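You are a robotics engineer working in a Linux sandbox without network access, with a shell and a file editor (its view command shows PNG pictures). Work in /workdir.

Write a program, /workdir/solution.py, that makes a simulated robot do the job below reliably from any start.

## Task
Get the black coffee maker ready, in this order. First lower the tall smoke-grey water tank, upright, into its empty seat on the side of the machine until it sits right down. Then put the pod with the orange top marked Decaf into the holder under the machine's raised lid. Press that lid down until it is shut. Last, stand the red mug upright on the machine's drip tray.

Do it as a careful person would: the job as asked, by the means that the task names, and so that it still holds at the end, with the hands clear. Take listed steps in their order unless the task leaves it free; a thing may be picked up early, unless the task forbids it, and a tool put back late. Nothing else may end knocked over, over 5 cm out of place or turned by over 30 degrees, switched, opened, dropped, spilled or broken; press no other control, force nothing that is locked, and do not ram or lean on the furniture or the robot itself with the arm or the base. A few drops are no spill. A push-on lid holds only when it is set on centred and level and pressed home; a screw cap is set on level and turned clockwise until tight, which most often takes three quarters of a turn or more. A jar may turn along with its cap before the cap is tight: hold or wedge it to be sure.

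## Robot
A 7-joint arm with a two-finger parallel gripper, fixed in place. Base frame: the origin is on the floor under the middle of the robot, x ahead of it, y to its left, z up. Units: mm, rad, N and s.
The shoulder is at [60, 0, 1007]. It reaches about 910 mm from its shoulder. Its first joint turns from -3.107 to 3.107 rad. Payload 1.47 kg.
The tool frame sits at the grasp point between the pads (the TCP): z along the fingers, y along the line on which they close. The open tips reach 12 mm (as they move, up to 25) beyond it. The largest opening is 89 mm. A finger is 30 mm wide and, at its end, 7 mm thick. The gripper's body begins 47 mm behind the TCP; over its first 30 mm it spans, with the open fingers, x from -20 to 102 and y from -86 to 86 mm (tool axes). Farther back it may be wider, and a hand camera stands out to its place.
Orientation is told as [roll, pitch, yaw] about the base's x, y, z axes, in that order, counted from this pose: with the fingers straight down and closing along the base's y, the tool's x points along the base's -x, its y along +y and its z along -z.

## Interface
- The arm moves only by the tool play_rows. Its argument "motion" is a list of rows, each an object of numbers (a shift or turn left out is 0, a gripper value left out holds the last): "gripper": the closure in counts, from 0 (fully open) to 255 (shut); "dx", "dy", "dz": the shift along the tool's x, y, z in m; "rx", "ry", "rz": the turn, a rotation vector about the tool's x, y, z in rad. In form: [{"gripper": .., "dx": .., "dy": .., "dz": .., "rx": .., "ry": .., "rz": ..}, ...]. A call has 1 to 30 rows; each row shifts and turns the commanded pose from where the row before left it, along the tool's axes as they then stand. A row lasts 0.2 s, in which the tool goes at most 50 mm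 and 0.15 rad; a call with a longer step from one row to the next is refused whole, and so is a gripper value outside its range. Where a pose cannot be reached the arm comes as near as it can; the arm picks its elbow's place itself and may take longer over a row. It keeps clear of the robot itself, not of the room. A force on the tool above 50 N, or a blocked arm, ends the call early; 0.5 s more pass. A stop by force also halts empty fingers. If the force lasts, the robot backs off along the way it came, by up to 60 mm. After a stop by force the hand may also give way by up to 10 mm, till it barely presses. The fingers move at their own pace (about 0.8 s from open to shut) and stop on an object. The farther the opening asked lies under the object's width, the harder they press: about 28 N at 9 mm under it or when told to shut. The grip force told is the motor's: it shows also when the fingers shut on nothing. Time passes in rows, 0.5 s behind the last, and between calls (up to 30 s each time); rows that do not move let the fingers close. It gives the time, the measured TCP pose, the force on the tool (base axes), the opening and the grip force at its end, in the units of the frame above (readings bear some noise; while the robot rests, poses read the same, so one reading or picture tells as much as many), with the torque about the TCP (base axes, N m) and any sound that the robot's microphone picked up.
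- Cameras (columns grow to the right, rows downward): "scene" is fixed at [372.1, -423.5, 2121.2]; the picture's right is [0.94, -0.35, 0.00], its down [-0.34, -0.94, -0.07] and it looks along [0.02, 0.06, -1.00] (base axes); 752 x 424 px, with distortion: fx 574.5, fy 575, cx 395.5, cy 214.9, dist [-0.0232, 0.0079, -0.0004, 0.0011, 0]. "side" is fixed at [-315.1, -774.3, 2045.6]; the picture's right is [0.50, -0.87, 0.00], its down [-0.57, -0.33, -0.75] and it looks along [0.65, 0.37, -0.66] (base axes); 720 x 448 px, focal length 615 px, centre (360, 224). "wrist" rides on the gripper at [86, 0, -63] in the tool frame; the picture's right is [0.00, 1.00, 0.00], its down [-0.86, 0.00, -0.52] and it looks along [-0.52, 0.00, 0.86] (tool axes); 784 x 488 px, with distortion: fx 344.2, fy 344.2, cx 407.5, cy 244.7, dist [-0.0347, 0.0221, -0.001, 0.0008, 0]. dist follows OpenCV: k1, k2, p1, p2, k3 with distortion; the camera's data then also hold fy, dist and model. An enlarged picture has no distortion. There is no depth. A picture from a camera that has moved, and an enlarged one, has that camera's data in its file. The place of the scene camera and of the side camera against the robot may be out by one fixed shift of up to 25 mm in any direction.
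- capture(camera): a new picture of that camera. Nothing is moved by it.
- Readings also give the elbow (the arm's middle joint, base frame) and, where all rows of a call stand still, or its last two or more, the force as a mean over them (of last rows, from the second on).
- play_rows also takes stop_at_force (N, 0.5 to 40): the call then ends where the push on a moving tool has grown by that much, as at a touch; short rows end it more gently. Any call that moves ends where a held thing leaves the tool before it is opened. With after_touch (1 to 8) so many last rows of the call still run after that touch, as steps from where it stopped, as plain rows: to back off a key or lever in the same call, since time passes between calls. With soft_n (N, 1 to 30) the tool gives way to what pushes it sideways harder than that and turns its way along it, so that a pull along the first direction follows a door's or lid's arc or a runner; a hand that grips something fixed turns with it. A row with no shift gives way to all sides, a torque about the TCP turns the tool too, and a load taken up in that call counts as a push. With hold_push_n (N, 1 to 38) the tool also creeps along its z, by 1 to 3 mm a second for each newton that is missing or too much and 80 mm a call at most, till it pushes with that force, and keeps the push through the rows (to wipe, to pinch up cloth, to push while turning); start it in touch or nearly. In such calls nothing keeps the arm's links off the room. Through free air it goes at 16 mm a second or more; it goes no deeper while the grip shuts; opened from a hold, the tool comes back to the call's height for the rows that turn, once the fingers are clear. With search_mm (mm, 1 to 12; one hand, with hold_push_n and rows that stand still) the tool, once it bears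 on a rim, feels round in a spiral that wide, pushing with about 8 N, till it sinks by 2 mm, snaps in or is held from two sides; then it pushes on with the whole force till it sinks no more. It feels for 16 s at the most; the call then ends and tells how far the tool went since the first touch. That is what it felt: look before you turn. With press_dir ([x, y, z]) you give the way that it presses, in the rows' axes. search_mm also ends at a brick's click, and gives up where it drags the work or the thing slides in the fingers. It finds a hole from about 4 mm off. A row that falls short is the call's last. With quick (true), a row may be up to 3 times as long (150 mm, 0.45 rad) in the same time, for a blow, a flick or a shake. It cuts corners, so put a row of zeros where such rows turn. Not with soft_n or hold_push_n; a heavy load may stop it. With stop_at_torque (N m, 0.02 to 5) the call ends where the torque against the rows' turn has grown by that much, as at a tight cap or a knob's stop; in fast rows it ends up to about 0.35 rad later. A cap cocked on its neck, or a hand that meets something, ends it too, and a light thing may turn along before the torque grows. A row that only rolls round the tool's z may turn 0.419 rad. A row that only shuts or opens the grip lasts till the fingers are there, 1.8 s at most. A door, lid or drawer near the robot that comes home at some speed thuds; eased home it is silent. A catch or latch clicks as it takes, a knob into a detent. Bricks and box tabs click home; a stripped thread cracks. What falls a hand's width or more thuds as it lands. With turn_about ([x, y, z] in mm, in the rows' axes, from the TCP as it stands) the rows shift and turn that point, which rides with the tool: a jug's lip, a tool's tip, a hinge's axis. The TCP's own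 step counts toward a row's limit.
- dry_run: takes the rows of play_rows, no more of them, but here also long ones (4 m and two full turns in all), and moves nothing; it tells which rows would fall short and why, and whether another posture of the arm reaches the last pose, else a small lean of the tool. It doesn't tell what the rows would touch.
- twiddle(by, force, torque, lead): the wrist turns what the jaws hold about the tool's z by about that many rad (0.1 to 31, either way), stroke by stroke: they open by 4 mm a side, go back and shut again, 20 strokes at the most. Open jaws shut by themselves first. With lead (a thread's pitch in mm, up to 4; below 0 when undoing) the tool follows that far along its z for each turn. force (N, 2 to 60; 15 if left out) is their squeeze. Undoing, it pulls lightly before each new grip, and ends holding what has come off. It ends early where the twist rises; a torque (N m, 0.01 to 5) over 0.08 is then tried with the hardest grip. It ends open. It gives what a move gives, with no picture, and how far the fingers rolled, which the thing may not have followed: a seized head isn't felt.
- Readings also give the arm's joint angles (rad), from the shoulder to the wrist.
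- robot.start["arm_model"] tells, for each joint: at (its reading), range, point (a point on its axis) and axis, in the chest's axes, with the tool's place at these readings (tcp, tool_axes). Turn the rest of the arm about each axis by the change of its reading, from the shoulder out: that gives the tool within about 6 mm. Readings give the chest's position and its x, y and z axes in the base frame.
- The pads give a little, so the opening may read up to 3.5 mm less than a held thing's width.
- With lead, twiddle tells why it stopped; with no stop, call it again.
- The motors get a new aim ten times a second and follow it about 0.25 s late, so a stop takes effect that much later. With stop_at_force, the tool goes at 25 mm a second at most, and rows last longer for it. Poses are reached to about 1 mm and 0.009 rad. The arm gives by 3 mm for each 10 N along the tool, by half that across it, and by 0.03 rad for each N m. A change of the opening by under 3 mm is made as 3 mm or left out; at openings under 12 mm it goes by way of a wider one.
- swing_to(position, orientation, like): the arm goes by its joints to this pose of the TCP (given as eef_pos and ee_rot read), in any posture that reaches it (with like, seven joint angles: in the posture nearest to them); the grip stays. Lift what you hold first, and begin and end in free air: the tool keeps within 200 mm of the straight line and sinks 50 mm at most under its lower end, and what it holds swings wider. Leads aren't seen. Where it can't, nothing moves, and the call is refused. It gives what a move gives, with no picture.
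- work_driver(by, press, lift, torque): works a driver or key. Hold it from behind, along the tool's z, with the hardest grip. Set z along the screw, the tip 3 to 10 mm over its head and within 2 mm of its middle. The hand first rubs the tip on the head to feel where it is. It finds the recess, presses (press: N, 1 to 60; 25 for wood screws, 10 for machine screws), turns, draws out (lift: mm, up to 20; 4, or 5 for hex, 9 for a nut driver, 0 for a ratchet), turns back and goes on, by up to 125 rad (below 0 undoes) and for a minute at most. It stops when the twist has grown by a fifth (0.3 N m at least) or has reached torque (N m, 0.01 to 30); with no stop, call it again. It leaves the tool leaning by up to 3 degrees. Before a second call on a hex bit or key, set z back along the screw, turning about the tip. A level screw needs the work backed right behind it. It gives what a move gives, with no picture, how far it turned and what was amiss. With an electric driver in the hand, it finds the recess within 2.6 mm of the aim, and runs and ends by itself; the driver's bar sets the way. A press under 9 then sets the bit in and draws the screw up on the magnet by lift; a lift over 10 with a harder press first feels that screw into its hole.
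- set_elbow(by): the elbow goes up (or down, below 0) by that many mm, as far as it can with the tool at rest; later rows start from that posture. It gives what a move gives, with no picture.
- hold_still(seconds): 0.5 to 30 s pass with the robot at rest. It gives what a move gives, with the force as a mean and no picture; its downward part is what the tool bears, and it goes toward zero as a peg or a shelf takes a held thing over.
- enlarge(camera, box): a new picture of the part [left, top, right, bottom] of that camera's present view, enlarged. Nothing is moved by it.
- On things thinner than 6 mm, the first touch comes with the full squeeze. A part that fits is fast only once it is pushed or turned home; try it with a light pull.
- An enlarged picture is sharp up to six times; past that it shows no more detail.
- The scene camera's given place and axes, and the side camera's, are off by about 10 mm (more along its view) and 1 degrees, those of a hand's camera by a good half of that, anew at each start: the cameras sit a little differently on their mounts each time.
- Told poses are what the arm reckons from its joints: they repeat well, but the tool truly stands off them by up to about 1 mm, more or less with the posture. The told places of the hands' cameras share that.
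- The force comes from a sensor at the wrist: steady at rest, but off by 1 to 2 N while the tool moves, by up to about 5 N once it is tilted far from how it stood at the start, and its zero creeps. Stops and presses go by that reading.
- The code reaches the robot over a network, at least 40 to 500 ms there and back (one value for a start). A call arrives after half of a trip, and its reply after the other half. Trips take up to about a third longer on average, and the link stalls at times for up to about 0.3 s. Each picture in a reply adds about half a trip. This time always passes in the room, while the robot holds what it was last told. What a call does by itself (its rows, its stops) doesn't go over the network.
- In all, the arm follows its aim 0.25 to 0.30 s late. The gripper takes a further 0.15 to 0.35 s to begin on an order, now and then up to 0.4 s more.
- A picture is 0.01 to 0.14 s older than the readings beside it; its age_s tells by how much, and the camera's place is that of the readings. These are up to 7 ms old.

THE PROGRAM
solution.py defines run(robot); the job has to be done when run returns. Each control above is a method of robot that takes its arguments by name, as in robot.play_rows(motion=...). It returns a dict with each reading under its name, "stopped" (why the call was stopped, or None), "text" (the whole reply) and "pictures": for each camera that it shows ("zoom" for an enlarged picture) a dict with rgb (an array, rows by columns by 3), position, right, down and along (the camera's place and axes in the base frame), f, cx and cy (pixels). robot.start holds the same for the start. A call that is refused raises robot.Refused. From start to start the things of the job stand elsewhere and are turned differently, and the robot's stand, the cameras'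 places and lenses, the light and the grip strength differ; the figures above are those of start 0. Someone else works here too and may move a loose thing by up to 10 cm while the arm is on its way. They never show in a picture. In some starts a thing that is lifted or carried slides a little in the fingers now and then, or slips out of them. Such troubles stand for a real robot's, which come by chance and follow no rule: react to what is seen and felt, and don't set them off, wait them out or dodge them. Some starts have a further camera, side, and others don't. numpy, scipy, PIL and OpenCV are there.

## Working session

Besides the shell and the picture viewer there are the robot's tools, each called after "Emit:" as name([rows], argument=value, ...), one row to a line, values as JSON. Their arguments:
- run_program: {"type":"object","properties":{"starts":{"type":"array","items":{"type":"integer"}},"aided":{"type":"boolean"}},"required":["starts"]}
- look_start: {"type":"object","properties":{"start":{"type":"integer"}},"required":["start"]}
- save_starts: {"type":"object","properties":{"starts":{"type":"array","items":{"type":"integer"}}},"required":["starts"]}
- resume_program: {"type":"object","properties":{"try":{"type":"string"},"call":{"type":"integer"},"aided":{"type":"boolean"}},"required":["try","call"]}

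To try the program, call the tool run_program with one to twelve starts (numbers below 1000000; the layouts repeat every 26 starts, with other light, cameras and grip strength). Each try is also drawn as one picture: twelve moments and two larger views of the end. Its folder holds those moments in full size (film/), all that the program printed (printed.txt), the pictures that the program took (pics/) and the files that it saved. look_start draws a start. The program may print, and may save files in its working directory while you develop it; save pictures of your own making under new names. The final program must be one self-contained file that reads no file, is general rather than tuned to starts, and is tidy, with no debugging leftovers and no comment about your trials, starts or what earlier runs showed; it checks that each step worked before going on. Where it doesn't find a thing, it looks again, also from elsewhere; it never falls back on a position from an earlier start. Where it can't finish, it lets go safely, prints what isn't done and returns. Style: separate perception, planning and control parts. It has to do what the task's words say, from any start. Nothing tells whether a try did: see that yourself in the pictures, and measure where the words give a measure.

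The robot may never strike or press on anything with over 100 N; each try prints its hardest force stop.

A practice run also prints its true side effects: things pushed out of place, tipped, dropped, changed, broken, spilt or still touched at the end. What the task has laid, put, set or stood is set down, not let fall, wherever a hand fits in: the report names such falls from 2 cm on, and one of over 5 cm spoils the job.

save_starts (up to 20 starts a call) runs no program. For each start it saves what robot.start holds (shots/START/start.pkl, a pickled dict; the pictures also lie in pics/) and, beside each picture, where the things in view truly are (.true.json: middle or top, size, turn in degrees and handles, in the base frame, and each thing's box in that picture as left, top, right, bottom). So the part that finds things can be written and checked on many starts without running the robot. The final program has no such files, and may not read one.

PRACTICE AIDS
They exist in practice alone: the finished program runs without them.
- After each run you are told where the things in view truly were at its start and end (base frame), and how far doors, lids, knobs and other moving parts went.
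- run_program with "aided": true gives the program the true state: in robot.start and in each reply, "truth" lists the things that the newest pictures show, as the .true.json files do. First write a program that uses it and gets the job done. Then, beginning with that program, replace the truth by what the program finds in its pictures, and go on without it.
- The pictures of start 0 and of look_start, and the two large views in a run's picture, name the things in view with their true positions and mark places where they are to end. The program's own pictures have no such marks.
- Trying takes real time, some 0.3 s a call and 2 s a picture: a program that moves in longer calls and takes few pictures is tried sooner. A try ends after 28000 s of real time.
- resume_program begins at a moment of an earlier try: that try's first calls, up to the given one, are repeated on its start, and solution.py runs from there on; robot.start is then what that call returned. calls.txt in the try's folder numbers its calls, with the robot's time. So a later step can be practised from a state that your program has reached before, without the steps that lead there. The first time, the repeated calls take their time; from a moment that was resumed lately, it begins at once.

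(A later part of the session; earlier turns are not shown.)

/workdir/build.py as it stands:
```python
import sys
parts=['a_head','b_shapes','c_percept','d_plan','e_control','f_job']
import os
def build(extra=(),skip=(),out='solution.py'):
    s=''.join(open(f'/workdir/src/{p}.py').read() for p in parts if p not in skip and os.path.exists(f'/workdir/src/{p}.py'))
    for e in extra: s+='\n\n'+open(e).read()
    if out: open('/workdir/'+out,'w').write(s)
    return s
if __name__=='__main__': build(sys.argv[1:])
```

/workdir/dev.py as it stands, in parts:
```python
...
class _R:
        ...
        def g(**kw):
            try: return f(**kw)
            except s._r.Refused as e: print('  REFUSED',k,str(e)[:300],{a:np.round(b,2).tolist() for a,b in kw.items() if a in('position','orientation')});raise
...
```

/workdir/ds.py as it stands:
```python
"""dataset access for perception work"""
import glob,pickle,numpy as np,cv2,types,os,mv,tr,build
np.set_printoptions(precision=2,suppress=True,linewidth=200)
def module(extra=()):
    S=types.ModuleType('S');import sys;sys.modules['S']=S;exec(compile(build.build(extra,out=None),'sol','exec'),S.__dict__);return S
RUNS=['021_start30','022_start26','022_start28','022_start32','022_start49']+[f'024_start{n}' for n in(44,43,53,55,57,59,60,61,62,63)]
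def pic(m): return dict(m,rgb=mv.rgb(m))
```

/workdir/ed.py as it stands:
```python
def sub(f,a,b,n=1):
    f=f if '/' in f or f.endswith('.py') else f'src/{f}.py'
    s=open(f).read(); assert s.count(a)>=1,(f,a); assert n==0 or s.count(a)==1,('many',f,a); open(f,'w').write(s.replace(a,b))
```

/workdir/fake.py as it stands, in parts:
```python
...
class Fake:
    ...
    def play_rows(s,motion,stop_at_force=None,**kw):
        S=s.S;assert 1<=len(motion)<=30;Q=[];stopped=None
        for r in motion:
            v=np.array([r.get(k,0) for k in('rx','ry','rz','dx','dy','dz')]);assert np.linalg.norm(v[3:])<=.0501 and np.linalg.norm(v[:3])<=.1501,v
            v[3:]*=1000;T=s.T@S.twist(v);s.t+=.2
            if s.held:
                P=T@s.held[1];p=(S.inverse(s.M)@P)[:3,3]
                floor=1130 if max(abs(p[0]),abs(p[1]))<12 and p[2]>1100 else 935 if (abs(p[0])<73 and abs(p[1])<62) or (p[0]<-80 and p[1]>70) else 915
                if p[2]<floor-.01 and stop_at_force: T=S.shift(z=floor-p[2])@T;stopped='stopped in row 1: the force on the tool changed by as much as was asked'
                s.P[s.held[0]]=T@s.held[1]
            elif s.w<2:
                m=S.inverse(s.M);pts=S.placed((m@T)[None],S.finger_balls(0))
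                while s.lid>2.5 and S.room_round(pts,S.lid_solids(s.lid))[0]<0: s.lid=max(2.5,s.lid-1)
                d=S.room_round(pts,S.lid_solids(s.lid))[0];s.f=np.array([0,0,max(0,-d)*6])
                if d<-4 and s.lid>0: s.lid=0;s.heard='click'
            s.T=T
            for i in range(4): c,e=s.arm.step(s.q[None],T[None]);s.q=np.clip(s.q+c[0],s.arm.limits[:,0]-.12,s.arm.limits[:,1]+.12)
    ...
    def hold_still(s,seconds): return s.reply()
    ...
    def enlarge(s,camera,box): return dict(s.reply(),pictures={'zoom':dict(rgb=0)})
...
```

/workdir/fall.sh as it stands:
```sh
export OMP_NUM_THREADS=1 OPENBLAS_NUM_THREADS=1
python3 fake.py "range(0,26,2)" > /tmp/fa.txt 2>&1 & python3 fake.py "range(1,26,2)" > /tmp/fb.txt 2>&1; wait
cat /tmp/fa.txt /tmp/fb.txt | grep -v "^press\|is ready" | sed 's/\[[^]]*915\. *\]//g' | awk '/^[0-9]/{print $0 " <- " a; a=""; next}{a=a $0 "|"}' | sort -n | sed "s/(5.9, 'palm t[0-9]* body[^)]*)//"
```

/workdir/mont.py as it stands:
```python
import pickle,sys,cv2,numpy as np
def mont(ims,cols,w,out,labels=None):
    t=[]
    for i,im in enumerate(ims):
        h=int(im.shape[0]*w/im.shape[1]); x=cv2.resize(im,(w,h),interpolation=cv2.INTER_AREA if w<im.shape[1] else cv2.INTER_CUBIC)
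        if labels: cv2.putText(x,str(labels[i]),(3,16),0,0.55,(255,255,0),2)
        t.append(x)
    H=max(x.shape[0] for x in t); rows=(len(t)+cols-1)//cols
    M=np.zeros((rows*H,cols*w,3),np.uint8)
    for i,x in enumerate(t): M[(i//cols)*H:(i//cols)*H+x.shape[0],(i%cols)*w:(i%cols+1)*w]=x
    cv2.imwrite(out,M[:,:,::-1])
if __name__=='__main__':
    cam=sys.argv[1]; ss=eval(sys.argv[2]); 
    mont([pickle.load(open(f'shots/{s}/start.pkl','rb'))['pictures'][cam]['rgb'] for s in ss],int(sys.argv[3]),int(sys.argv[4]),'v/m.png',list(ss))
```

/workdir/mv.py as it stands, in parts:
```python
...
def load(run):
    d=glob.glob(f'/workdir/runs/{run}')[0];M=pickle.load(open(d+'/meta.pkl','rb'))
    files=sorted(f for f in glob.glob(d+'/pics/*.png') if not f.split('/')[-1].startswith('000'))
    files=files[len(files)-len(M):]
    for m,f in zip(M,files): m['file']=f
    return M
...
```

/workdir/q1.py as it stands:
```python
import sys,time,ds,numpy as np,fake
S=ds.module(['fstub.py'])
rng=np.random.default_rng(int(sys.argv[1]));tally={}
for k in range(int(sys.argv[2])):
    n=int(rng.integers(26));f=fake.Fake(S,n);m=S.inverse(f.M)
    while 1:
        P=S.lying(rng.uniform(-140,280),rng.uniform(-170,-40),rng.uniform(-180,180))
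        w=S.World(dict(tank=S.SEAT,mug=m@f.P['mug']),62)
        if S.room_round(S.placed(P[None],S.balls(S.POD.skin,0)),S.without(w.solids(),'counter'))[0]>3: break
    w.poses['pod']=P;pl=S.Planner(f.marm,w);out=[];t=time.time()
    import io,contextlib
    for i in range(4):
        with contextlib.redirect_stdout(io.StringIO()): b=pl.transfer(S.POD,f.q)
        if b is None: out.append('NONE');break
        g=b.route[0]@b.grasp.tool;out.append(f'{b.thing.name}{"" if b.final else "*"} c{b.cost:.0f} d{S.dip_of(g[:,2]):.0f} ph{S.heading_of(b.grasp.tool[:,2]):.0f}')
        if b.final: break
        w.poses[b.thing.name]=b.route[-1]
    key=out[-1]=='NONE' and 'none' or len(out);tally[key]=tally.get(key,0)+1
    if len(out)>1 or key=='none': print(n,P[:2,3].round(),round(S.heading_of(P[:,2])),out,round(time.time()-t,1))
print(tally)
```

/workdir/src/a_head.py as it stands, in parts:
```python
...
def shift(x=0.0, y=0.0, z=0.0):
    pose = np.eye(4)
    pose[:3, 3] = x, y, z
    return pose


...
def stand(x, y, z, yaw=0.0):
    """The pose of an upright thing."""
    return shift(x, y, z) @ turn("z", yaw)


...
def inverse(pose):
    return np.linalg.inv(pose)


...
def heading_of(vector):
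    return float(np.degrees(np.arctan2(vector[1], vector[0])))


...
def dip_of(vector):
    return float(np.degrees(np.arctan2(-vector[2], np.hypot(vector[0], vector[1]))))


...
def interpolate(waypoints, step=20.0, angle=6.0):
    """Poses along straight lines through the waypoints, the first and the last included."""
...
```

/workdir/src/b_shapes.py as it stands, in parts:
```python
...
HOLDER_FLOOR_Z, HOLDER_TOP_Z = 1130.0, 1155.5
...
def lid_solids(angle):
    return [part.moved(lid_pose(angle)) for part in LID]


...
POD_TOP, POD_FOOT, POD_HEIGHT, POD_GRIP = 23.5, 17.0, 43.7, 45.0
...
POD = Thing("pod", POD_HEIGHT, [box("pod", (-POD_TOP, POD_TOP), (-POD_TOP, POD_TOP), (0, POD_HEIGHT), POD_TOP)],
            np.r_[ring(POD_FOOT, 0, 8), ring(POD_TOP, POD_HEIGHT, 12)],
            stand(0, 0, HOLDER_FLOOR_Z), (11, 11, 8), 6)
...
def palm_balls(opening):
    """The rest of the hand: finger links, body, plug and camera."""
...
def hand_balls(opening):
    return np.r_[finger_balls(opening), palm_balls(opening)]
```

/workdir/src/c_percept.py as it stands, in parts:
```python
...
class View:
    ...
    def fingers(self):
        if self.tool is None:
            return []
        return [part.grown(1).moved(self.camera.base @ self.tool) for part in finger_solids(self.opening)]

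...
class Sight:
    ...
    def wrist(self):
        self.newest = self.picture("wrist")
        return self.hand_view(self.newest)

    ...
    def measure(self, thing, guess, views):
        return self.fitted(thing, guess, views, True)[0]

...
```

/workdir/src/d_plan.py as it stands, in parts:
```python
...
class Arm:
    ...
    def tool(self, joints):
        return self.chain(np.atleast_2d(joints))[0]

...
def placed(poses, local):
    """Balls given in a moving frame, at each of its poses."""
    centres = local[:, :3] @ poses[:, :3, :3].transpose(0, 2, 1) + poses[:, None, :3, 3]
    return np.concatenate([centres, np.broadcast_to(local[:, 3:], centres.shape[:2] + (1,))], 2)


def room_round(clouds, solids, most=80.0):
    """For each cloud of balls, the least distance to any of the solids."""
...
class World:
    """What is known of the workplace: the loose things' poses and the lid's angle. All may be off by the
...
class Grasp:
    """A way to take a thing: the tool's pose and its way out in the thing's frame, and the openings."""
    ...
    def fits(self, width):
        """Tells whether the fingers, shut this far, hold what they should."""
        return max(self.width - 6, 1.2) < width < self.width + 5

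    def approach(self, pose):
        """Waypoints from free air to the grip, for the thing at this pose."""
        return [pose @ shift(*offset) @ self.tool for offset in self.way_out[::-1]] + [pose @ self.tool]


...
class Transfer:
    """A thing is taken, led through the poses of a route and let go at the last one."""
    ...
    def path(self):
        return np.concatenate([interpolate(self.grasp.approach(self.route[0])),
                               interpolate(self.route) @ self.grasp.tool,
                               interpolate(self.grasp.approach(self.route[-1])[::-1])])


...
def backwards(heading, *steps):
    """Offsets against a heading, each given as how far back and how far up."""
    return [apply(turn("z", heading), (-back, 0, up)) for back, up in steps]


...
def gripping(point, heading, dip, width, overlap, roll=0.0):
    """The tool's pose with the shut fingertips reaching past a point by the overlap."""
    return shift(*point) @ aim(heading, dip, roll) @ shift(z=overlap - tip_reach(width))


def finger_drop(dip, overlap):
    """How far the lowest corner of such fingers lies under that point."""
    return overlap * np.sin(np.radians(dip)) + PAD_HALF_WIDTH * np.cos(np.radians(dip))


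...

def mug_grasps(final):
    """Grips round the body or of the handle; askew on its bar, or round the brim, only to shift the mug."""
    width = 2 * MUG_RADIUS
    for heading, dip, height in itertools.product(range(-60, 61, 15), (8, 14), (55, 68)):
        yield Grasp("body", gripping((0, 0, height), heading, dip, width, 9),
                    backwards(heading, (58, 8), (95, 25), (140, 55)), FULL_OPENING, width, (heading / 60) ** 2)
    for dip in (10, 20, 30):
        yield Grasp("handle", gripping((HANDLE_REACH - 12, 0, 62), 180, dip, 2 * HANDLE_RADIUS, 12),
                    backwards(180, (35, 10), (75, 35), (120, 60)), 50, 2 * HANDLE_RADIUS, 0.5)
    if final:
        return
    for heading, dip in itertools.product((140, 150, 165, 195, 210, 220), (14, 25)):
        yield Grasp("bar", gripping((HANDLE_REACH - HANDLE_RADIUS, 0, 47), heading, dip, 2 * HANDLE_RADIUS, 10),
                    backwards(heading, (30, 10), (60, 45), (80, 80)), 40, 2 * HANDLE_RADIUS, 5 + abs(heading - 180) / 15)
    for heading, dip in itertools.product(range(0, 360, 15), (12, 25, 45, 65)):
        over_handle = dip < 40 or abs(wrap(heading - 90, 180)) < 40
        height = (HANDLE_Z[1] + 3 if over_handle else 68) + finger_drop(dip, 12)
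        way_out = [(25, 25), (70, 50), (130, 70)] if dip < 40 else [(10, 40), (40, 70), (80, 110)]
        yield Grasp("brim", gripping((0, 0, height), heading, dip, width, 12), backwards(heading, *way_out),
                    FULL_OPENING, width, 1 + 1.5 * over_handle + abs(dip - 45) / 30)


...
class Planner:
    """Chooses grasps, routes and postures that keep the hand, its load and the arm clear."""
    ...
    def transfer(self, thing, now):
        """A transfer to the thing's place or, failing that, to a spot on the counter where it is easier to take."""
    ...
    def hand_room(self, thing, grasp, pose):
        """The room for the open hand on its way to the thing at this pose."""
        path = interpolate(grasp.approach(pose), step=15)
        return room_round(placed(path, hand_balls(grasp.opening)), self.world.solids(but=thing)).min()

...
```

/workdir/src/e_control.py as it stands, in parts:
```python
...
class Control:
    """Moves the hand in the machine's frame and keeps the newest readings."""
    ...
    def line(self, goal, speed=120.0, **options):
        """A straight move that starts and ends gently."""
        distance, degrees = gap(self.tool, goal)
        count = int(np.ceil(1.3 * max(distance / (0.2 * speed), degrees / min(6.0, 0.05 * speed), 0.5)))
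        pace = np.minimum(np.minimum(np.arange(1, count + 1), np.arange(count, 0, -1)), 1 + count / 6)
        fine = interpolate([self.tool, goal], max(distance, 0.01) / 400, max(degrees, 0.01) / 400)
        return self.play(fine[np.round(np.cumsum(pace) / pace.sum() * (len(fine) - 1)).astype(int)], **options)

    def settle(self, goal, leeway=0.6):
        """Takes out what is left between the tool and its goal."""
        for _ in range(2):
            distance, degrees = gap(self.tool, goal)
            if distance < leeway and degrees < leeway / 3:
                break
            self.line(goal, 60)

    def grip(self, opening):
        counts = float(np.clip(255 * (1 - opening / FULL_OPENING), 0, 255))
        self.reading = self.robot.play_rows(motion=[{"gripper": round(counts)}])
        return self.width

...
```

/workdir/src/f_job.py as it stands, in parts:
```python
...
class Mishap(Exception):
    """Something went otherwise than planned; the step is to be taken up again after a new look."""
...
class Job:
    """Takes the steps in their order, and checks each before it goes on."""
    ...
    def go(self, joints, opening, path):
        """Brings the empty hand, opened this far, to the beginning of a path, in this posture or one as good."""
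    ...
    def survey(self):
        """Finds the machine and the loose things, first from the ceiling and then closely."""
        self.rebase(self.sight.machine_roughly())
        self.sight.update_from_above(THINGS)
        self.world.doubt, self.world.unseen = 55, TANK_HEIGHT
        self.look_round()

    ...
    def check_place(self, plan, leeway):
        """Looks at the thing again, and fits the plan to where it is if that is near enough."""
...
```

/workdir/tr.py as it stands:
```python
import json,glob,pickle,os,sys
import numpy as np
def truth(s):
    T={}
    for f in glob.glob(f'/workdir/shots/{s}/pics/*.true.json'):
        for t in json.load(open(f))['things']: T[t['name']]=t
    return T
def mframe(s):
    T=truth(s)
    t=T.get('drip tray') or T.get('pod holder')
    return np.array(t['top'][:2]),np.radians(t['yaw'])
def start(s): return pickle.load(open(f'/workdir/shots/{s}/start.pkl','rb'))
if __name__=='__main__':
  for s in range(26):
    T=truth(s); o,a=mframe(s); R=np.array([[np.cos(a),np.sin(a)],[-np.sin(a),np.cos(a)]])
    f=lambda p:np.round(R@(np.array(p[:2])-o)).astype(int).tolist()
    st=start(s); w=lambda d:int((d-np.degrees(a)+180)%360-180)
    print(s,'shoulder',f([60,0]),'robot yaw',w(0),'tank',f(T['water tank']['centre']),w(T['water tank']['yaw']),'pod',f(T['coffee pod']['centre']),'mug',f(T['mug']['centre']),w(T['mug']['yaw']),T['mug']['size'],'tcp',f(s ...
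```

View /workdir/v/m.png

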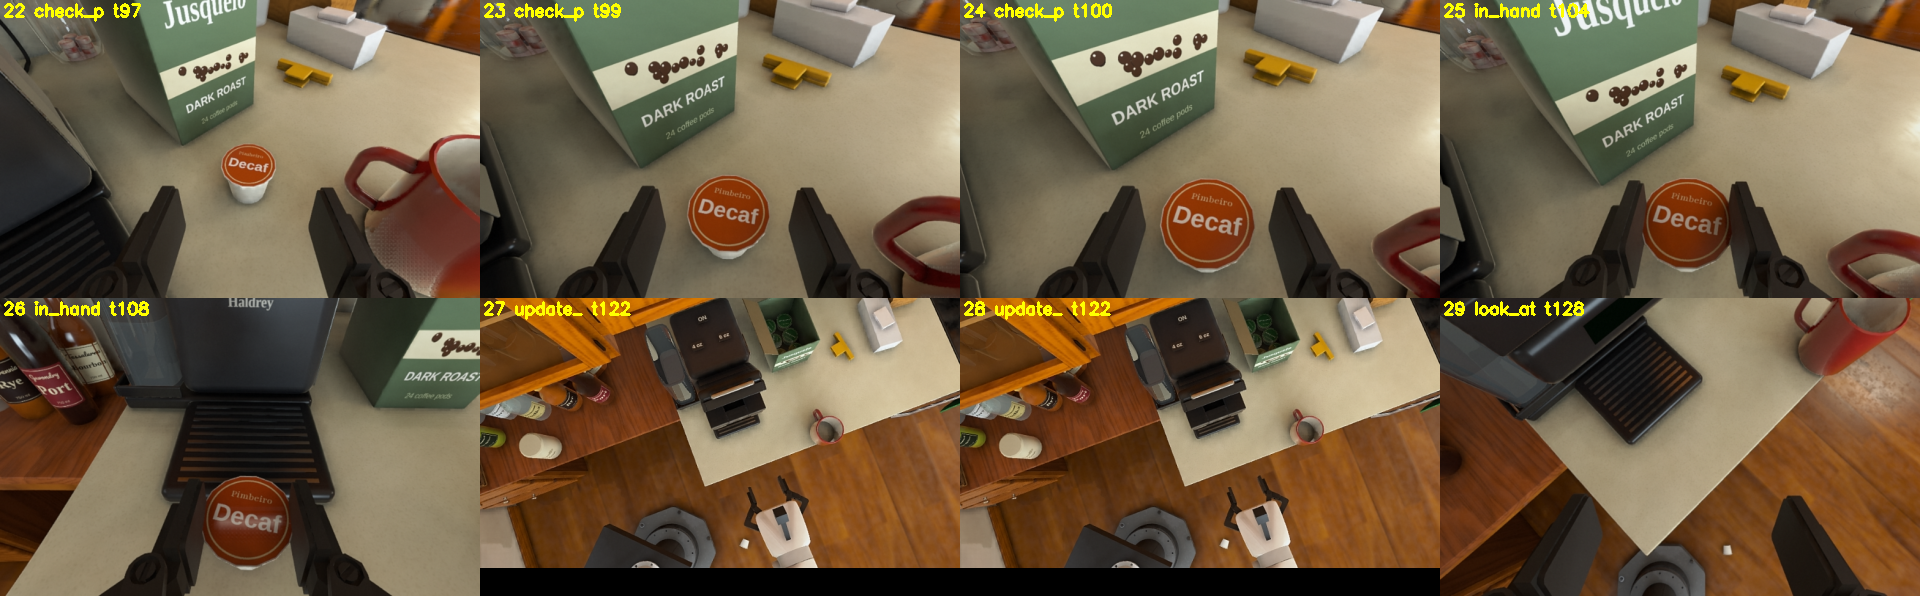

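```bash
cd /workdir; sed -n 38,52p runs/030_start105/calls.txt | tr '\n' ';'
cat > exp1.py <<'E'
def run(robot):
    job=Job(robot);job.survey();hand=job.hand
    plan=job.planner.transfer(POD,hand.joints);g=plan.grasp
    job.go(plan.joints,g.opening,plan.path())
    for stop in (1,2,3):
        job.check_place(plan,25);hand.line(g.approach(plan.route[0])[stop],60)
    job.check_place(plan,10)
    P=plan.route[0];h=heading_of(g.tool[:,2]);out=[]
    for ov,targets in [(11,(48,47,46,45,43,0)),(20,(46,0)),(27,(46,0)),(33,(46,0))]:
        T=P@gripping((0,0,28+finger_drop(15,ov)),h,15,POD_GRIP,ov);hand.line(T,40,stop_at_force=6);hand.settle(T)
        for w in targets:
            hand.grip(w);r=robot.hold_still(seconds=0.6)
            z=robot.enlarge(camera='wrist',box=[250,270,560,488])
            t=[t for t in z.get('truth',r.get('truth',[])) if t['name']=='coffee pod']
            print(ov,w,r['gripper_width'],r['grasp_force'],r['force'],t[0]['centre'] if t else None,t[0]['tilt'] if t else None)
            p=z['pictures']['zoom'];out.append(dict(p,ov=ov,w=w,width=r['gripper_width'],tool=inverse(hand.base)@hand.tool,err=job.sight.cameras['wrist'].error))
            hand.grip(62)
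    _pk.dump(out,open('grips.pkl','wb'))
    hand.line(g.approach(P)[1],60)
E
python3 build.py dev.py exp1.py
```

```text
38 58.1 s play_rows;39 58.4 s capture;40 59.7 s play_rows;41 60.8 s play_rows;42 61.8 s play_rows;43 65.1 s play_rows;44 65.3 s capture;45 68.0 s play_rows;46 69.7 s play_rows;47 71.5 s play_rows;48 73.7 s play_rows;49 74.0 s capture;50 74.4 s capture;51 79.1 s play_rows;52 80.9 s play_rows;
```

Emit:
resume_program(try="030_start105", call=2, aided=true)

```text
start 105: the program ran to its end; ended at 117 s after 82 calls; force stops 0; side effects: none; picture: runs/031_start105/film.png
truly, at the start (base frame, mm): water tank middle [220.0, 390.0, 1040.0], turned 0.0 degrees; water tank seat top [212.0, 622.0, 935.0], turned 0.0 degrees; coffee pod middle [326.0, 350.0, 936.0], turned 14.0 degrees; pod holder top [330.0, 465.0, 1130.0], turned 0.0 degrees; pod lid middle [330.0, 487.0, 1240.0], turned to 61.9 degrees (shut 0.0, open 75.0); mug middle [661.0, 367.0, 963.0], turned 105.0 degrees; drip tray top [330.0, 465.0, 935.0], turned 0.0 degrees
truly, at the end (base frame, mm): water tank middle [220.0, 390.0, 1040.0], turned 0.0 degrees; water tank seat top [212.0, 622.0, 935.0], turned 0.0 degrees; coffee pod middle [326.0, 351.0, 936.0], turned 16.0 degrees; pod holder top [330.0, 465.0, 1130.0], turned 0.0 degrees; pod lid middle [330.0, 487.0, 1240.0], turned to 61.9 degrees (shut 0.0, open 75.0); mug middle [661.0, 367.0, 963.0], turned 105.0 degrees; drip tray top [330.0, 465.0, 935.0], turned 0.0 degrees; pod coffee maker middle [291.0, 555.0, 1062.0], turned 0.0 degrees; coffee drawer middle [408.0, 547.0, 779.0], slid to 0.0 (shut 0.0, open 444.0); small cup button middle [295.0, 605.0, 1212.0], slid to -0.0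 (shut 0.0, open 2.0); large cup button middle [365.0, 605.0, 1212.0], slid to -0.0 (shut 0.0, open 2.0); coffee pod middle [587.0, 574.0, 940.0], turned 90.0 degrees; coffee pod box middle [537.0, 625.0, 1035.0], turned 90.0 degrees; coffee maker power button middle [330.0, 665.0, 1212.0], slid to -0.0 (shut 0.0, open 2.0); coffee pod middle [587.0, 625.0, 940.0], turned 130.0 degrees
truly, parts that move: pod lid turns from 0 (shut) to 75 (open) degrees: 61.9 at the start, 61.9 to 61.9 on the way, 61.9 at the end; large cup button slides from 0 (shut) to 2 (open) mm: -0 at the start, -0 to -0 on the way, -0 at the end; small cup button slides from 0 (shut) to 2 (open) mm: -0 at the start, -0 to -0 on the way, -0 at the end; coffee maker power button slides from 0 (shut) to 2 (open) mm: -0 at the start, -0 to -0 on the way, -0 at the end; coffee drawer slides from 0 (shut) to 444 (open) mm: 0 at the start, 0 to 0 on the way, 0 at the end
base error [-1.2 -0.8] 0.22 t 25.1
pod:top c8 h90 d18 [  -3.5 -115.1  915. ]
11 48 48.1 0.0 [0.0, -0.2, 0.1] [326.0, 350.0, 936.0] 0
11 47 46.7 0.2 [-0.2, -0.2, 0.1] [326.0, 350.0, 936.0] 0
11 46 46.0 0.0 [-0.1, -0.2, 0.1] [326.0, 350.0, 936.0] 0
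11 45 45.3 1.3 [-0.2, -0.2, 0.0] [326.0, 350.0, 937.0] 0
11 43 45.3 18.8 [-0.3, -0.2, 0.2] [326.0, 350.0, 937.0] 0
11 0 45.3 28.1 [-0.2, -0.3, 0.3] [326.0, 350.0, 937.0] 0
20 46 46.5 0.1 [-0.3, -0.1, 0.0] [326.0, 350.0, 936.0] 0
20 0 44.9 27.4 [-0.3, -0.1, 0.2] [327.0, 351.0, 937.0] 0
27 46 46.0 0.1 [-0.3, 0.2, 0.0] [327.0, 351.0, 936.0] 0
27 0 44.4 28.2 [-0.2, 0.3, 0.1] [326.0, 351.0, 937.0] 0
33 46 46.0 0.0 [-0.3, -0.1, 0.0] [326.0, 351.0, 936.0] 0
33 0 44.4 28.0 [-0.1, 0.1, 0.1] [326.0, 351.0, 937.0] 0
```

```bash
cd /workdir && python3 - <<'E'
import pickle,numpy as np
from mont import mont
G=pickle.load(open('runs/031_start105/grips.pkl','rb'))
print(G[0]['rgb'].shape,G[0]['f'],G[0]['cx'],G[0]['cy'])
idx=[2,5,7,9,10,11]
mont([G[i]['rgb'] for i in idx],3,600,'v/m.png',[f"ov{G[i]['ov']} w{G[i]['w']}" for i in idx])
E
```

```text
(488, 784, 3) 756.5 398.2 -55.7
```

View /workdir/v/m.png

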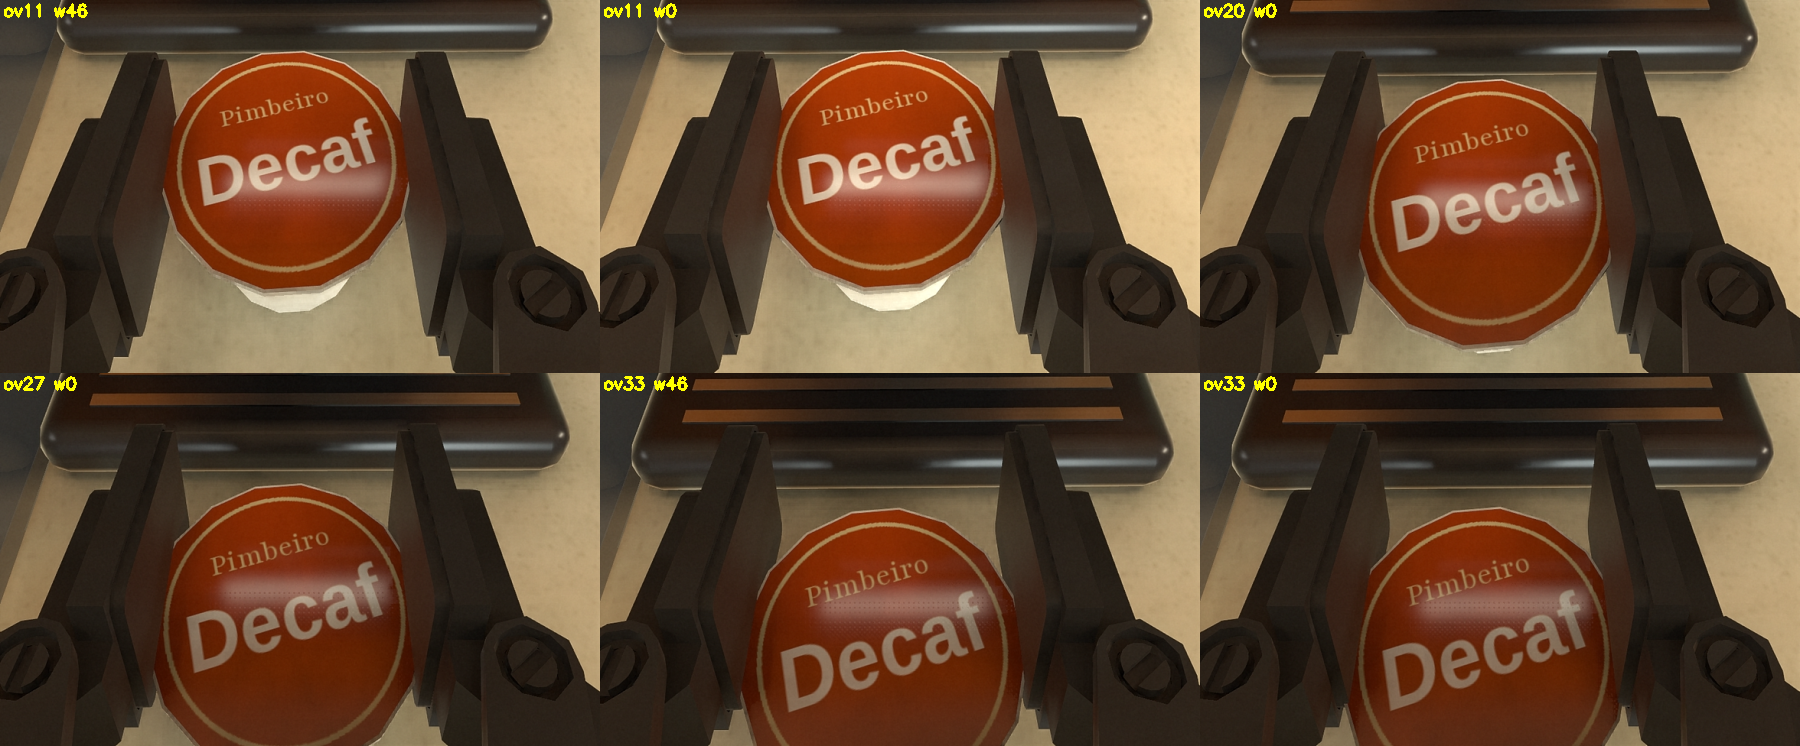

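```bash
cd /workdir && python3 - <<'E'
import pickle,numpy as np,cv2
G=pickle.load(open('runs/031_start105/grips.pkl','rb'))
s=784/600
def edge(im,y0,y1,x0,x1):
    # mean sub-pixel column of the dark/bright step over rows
    g=im[int(y0*s):int(y1*s),int(x0*s):int(x1*s)].astype(float).mean(2)
    lo=np.sort(g,1)[:,:5].mean(1,keepdims=True);hi=np.sort(g,1)[:,-5:].mean(1,keepdims=True)
    return np.clip((g-lo)/(hi-lo),0,1).sum(1).mean()
for g in G:
    im=g['rgb']
    tip=-(edge(im,95,112,92,122)+edge(im,95,112,452,482))   # outer blade edges (bright outside)
    mid=-(edge(im,205,240,15,62)+edge(im,205,240,508,555))
    print(g['ov'],g['w'],g['width'],round(tip,2),round(mid,2))
E
```

```text
11 48 48.1 -29.74 -50.68
11 47 46.7 -36.52 -58.39
11 46 46.0 -43.69 -66.18
11 45 45.3 -49.44 -72.57
11 43 45.3 -58.54 -83.28
11 0 45.3 -59.31 -85.03
20 46 46.5 -39.79 -61.59
20 0 44.9 -57.4 -86.84
27 46 46.0 -41.94 -64.49
27 0 44.4 -56.61 -88.69
33 46 46.0 -43.86 -66.41
33 0 44.4 -53.13 -90.06
```

```bash
cd /workdir && cat > /tmp/e4.py <<'E'
from ed import sub
sub('b_shapes','''    where it is to end, give or take the leeway. It may slide only so far in the fingers."""''','''    where it is to end, give or take the leeway. It may slide only so far in the fingers. A light one is held
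    with a light squeeze (N)."""''')
sub('b_shapes','''    most_slide: float

''','''    most_slide: float
    squeeze: float = None

''')
sub('b_shapes','''(11, 11, 8), 6)''','''(11, 11, 8), 6, 9)''')
sub('d_plan','''    """A thing is taken, led through the poses of a route and let go at the last one."""''','''    """A thing is taken, led through the poses of a route and let go at the last one. Where the fingers don't fit
    in, it has the last short way still to sink."""''')
sub('d_plan','''    final: bool = True
''','''    final: bool = True
    sink: float = 0.0
''')
sub('d_plan','''(12, 15, 18) if final else (18, 30, 45, 65, 85)):
        height = 28 + finger_drop(dip, 11) if final else POD_HEIGHT - 2
''','''(15, 18, 21) if final else (18, 30, 45, 65, 85)):
        height = HOLDER_TOP_Z - HOLDER_FLOOR_Z + 3 - POD_SINK + finger_drop(dip, 15) if final else POD_HEIGHT - 2
''')
sub('d_plan','''heading, dip, width, 11), backwards(heading, *way_out),
                    68, width, abs(dip - (15 if final else 45)) / 20)''','''heading, dip, width, 15), backwards(heading, *way_out),
                    68, width, abs(dip - (15 if final else 45)) / 20)''')
sub('d_plan','''stand(0, 0, HOLDER_FLOOR_Z, yaw)]''','''stand(0, 0, HOLDER_FLOOR_Z + POD_SINK, yaw)]''')
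sub('d_plan','''yield Transfer(POD, grasp, route, cost + extra)''','''yield Transfer(POD, grasp, route, cost + extra, sink=POD_SINK)''')
sub('d_plan','''def pod_grasps(final):''','''POD_SINK = 7.0


def pod_grasps(final):''')
sub('e_control','''    @property
    def stopped(self):''','''    @property
    def squeeze(self):
        return self.reading["grasp_force"]

    @property
    def stopped(self):''')
sub('e_control','''        self.reading = self.robot.play_rows(motion=[{"gripper": round(counts)}])
        return self.width
''','''        self.reading = self.robot.play_rows(motion=[{"gripper": round(counts)}])

    def pinch(self, width, squeeze):
        """Grips a thing of about this width with about this squeeze or, failing that, fully."""
        opening = width - 0.8
        for _ in range(4):
            self.grip(opening)
            excess = self.squeeze - squeeze
            if abs(excess) < squeeze / 2:
                return
            opening += np.clip(excess / 12, -1, 1)
            self.grip(width + 8)
        self.grip(0)
''')
sub('f_job','''        hand.grip(0)
        self.load = plan
''','''        if thing.squeeze:
            hand.pinch(grasp.width, thing.squeeze)
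        else:
            hand.grip(0)
        self.load = plan
''')
sub('f_job','''        if not plan.grasp.fits(self.hand.width):
            raise Mishap(f"The {plan.thing.name} slipped out")''','''        if self.hand.squeeze < 3:
            self.hand.grip(0)
        if not plan.grasp.fits(self.hand.width):
            raise Mishap(f"The {plan.thing.name} slipped out")''')
sub('f_job','''            hand.line(shift(z=-8) @ aside @ goal @ plan.grasp.tool, 20, stop_at_force=3 + 2 * bool(x))
''','''            hand.line(shift(z=0 if plan.sink else -8) @ aside @ goal @ plan.grasp.tool, 20, stop_at_force=3 + 2 * bool(x))
''')
sub('f_job','''        pose = self.sight.measure(thing, pose, [self.sight.wrist()])
        if pose is None:
            del self.world.poses[thing.name]
            raise Mishap(f"The {thing.name} is not where it was let go")''','''        pose = self.sight.measure(thing, shift(z=-plan.sink) @ pose, [self.sight.wrist()])
        if pose is None:
            del self.world.poses[thing.name]
            raise Mishap(f"The {thing.name} is not where it was let go")''')
E
PYTHONPATH=$PYTHONPATH:/workdir python3 /tmp/e4.py; grep -n "hand.grip(\|\.grip(" src/*.py | grep -v "^\S*\s*hand.grip\|self.grip"
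```

```text
src/f_job.py:227:            self.hand.grip(0)
```

```bash
cd /workdir && sed -i 's/if p\[2\]<floor-.01 and stop_at_force/if p[2]<floor-.01 and stop_at_force/' fake.py && bash fall.sh | sed 's/(5.1, .palm t[0-9]* body[^)]*)//; s/tank:wall//' | cut -c1-150; export OMP_NUM_THREADS=1; (python3 q1.py 1 25 > /tmp/a.txt & python3 q1.py 2 25 > /tmp/b.txt; wait); cat /tmp/a.txt /tmp/b.txt | grep "{"
```

```text
0  112 186 swings 9 <-  c8 h90 d40|pod:top c11 h81 d18|mug:handle c5 h45 d30|
1  107 172 swings 10 <-  c8 h90 d40|pod:top c8 h89 d21|mug:body c6 h75 d8|
2  120 180 swings 2 <-  c9 h90 d40|pod:top c7 h82 d21|mug:*brim c8 h60 d12|mug:handle c4 h45 d30|
3  96 152 swings 0 <-  c9 h90 d40|pod:top c8 h66 d21|mug:body c6 h79 d8|
4  122 192 swings 4 <-  c8 h90 d40|pod:top c7 h79 d21|mug:*bar c15 h3 d25|mug:handle c4 h45 d30|
5 (5.1, 'palm t149 mug lid0 w89 [  87. -140.  971.]') 117 187 swings 0 <-  c8 h90 d40|pod:top c8 h79 d21|mug:*body c4 h44 d14|mug:body c5 h75 d8|
6  104 174 swings 0 <-  c14 h1 d40|pod:top c9 h48 d21|mug:body c6 h67 d8|
7  106 175 swings 3 <-  c8 h90 d40|pod:top c8 h88 d21|mug:body c5 h79 d8|
8  104 168 swings 2 <-  c8 h90 d40|pod:top c8 h87 d21|mug:handle c5 h62 d30|
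9  108 168 swings 8 <-  c14 h90 d40|pod:top c9 h94 d21|mug:handle c5 h80 d30|
10  100 161 swings 2 <-  c8 h90 d40|pod:top c8 h83 d21|mug:body c6 h46 d8|
11  127 200 swings 3 <-  c8 h90 d40|pod:top c8 h90 d21|mug:*brim c6 h78 d45|mug:handle c4 h75 d30|
12  97 152 swings 0 <-  c8 h90 d40|pod:top c8 h80 d21|mug:body c9 h80 d8|
13  98 162 swings 0 <-  c8 h90 d40|pod:top c8 h82 d21|mug:body c6 h67 d8|
14  99 161 swings 2 <-  c8 h90 d40|pod:top c8 h95 d21|mug:body c6 h105 d8|
15  131 207 swings 6 <-  c8 h90 d40|pod:top c8 h64 d21|mug:*brim c8 h70 d45|mug:handle c6 h45 d30|
16  108 176 swings 5 <-  c8 h90 d40|pod:top c8 h88 d21|mug:handle c5 h85 d20|
17  157 244 swings 9 <-  c11 h-8 d40|pod:*top c5 h41 d65|pod:top c8 h90 d21|mug:*brim c5 h29 d45|mug:handle c5 h45 d20|
18  120 200 swings 15 <-  c20 h-6 d40|pod:top c9 h76 d21|mug:body c5 h67 d8|
19  117 187 swings 0 <-  c8 h90 d40|pod:top c8 h70 d21|mug:*brim c10 h29 d12|mug:handle c4 h45 d30|
20  105 169 swings 3 <-  c8 h90 d40|pod:top c8 h89 d21|mug:handle c5 h58 d30|
21  97 160 swings 0 <-  c8 h90 d40|pod:top c8 h83 d21|mug:body c7 h100 d8|
22  98 158 swings 0 <-  c7 h90 d40|pod:top c8 h77 d21|mug:body c6 h69 d8|
23  137 212 swings 4 <-  c9 h90 d40|pod:top c14 h39 d21|mug:*brim c12 h43 d12|mug:*brim c6 h90 d45|mug:handle c4 h60 d30|
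24  108 176 swings 5 <-  c8 h90 d40|pod:top c8 h83 d21|mug:body c6 h60 d8|
25  132 206 swings 9 <-  c8 h90 d40|pod:top c8 h91 d18|mug:*brim c5 h66 d45|mug:handle c5 h75 d30|
{'none': 4, 4: 3, 3: 3, 2: 12, 1: 3}
{2: 7, 3: 4, 1: 9, 4: 4, 'none': 1}
```

```bash
cd /workdir && python3 - <<'E'
s=open('src/d_plan.py').read()
i=s.index('POD_SINK = 7.0');j=s.index('def mug_grasps')
s=s[:i]+'''POD_SINK = 7.0


def pod_grasps(final):
    """Grips across the pod's top, for the holder with flat fingers that stay above it. The shorter ones are for
    a pod that lies on its side."""
    def tool(heading, dip, overlap, roll=0):
        over_holder = HOLDER_TOP_Z - HOLDER_FLOOR_Z + 3 - POD_SINK + finger_drop(dip, overlap)
        return gripping((0, 0, over_holder if final else POD_HEIGHT - 5), heading, dip, POD_GRIP, overlap, roll)

    for heading, dip in itertools.product(range(0, 360, 15), (15, 18, 21) if final else (22, 30, 45, 65, 85)):
        way_out = [(10, 12), (70, 45), (130, 65)] if dip < 40 else [(5, 30), (25, 75), (50, 130)]
        yield Grasp("top", tool(heading, dip, 15), backwards(heading, *way_out), 68, POD_GRIP,
                    abs(dip - (15 if final else 45)) / 20)
    upright, rolled = ((12, 18), ()) if final else ((-48, -28, -8, 20, 45, 65), (-8, 15, 40))
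    for dip, roll in [(dip, 0) for dip in upright] + [(dip, 180) for dip in rolled]:
        grip = tool(-90, dip, 10, roll)
        yield Grasp("side", grip, [-back * grip[:3, 2] for back in (35, 60)], 68, POD_GRIP, 3 + abs(dip + 8) / 60)


'''+s[j:]
open('src/d_plan.py','w').write(s)
E
cat > q4.py <<'E'
import ds,numpy as np,fake
S=ds.module(['fstub.py'])
f=fake.Fake(S,1);w=S.World(dict(tank=S.SEAT),61.9);pl=S.Planner(f.marm,w)
for g in S.pod_grasps(True):
    if abs(S.heading_of(g.tool[:,2])-(90 if g.kind=='top' else -90))<1:
        out=[]
        for h in (90,75,60):
            yaw=h-S.heading_of(g.tool[:,2]);R=[S.stand(*S.backwards(h,(105,S.HOLDER_TOP_Z+9))[0],yaw),S.stand(0,-4,S.HOLDER_TOP_Z+9,yaw),S.stand(0,0,S.HOLDER_FLOOR_Z+7,yaw)]
            P=S.interpolate(R,4)@g.tool
            out.append((round(S.room_round(S.placed(P,S.hand_balls(45)),S.lid_solids(61.9)).min(),1),round(S.room_round(S.placed(P,S.palm_balls(68)),S.MACHINE).min(),1)))
        print(g.kind,round(S.dip_of(g.tool[:,2])),'lid/head',[tuple(map(float,o)) for o in out],'counter',round(pl.hand_room(S.POD,g,S.stand(100,-100,915,90-S.heading_of(g.tool[:,2]))),1))
E
python3 q4.py;export OMP_NUM_THREADS=1; (python3 q1.py 1 25 > /tmp/a.txt & python3 q1.py 2 25 > /tmp/b.txt; wait); cat /tmp/a.txt /tmp/b.txt | grep "{"
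```

```text
top 15 lid/head [(8.8, 14.8), (2.6, 14.8), (-2.0, 14.8)] counter 12.8
top 18 lid/head [(8.5, 17.2), (2.4, 17.2), (-2.2, 17.2)] counter 18.4
top 21 lid/head [(8.3, 19.5), (2.2, 19.5), (-2.3, 19.5)] counter 23.1
side 12 lid/head [(13.5, 12.3), (7.2, 12.3), (2.0, 12.3)] counter 12.5
side 18 lid/head [(12.7, 17.2), (6.4, 17.2), (1.4, 17.2)] counter 21.4
{'none': 3, 3: 3, 2: 9, 1: 10}
{2: 11, 1: 11, 4: 1, 'none': 1, 3: 1}
```

```bash
cd /workdir && python3 -c "
from ed import sub
sub('d_plan','for heading in (60, 75, 90):','for heading in (74, 82, 90):')
sub('dev.py','_run=run\n','''_pi=Control.pinch
def _pinch(s,w,q):
    log=[];g=s.grip
    def grip(o):
        g(o)
        if o<48: log.append((round(o,1),s.width,s.squeeze))
    s.grip=grip;_pi(s,w,q);del s.grip;print('  pinch',log)
Control.pinch=_pinch
_ch=Job.check_hold
def _check_hold(s,plan):
    if plan.thing is POD and not 4<s.hand.squeeze<14: print('  squeeze',s.hand.squeeze,s.hand.width)
    _ch(s,plan)
Job.check_hold=_check_hold
_run=run
''')" && python3 build.py dev.py
```

```text
(no output)
```

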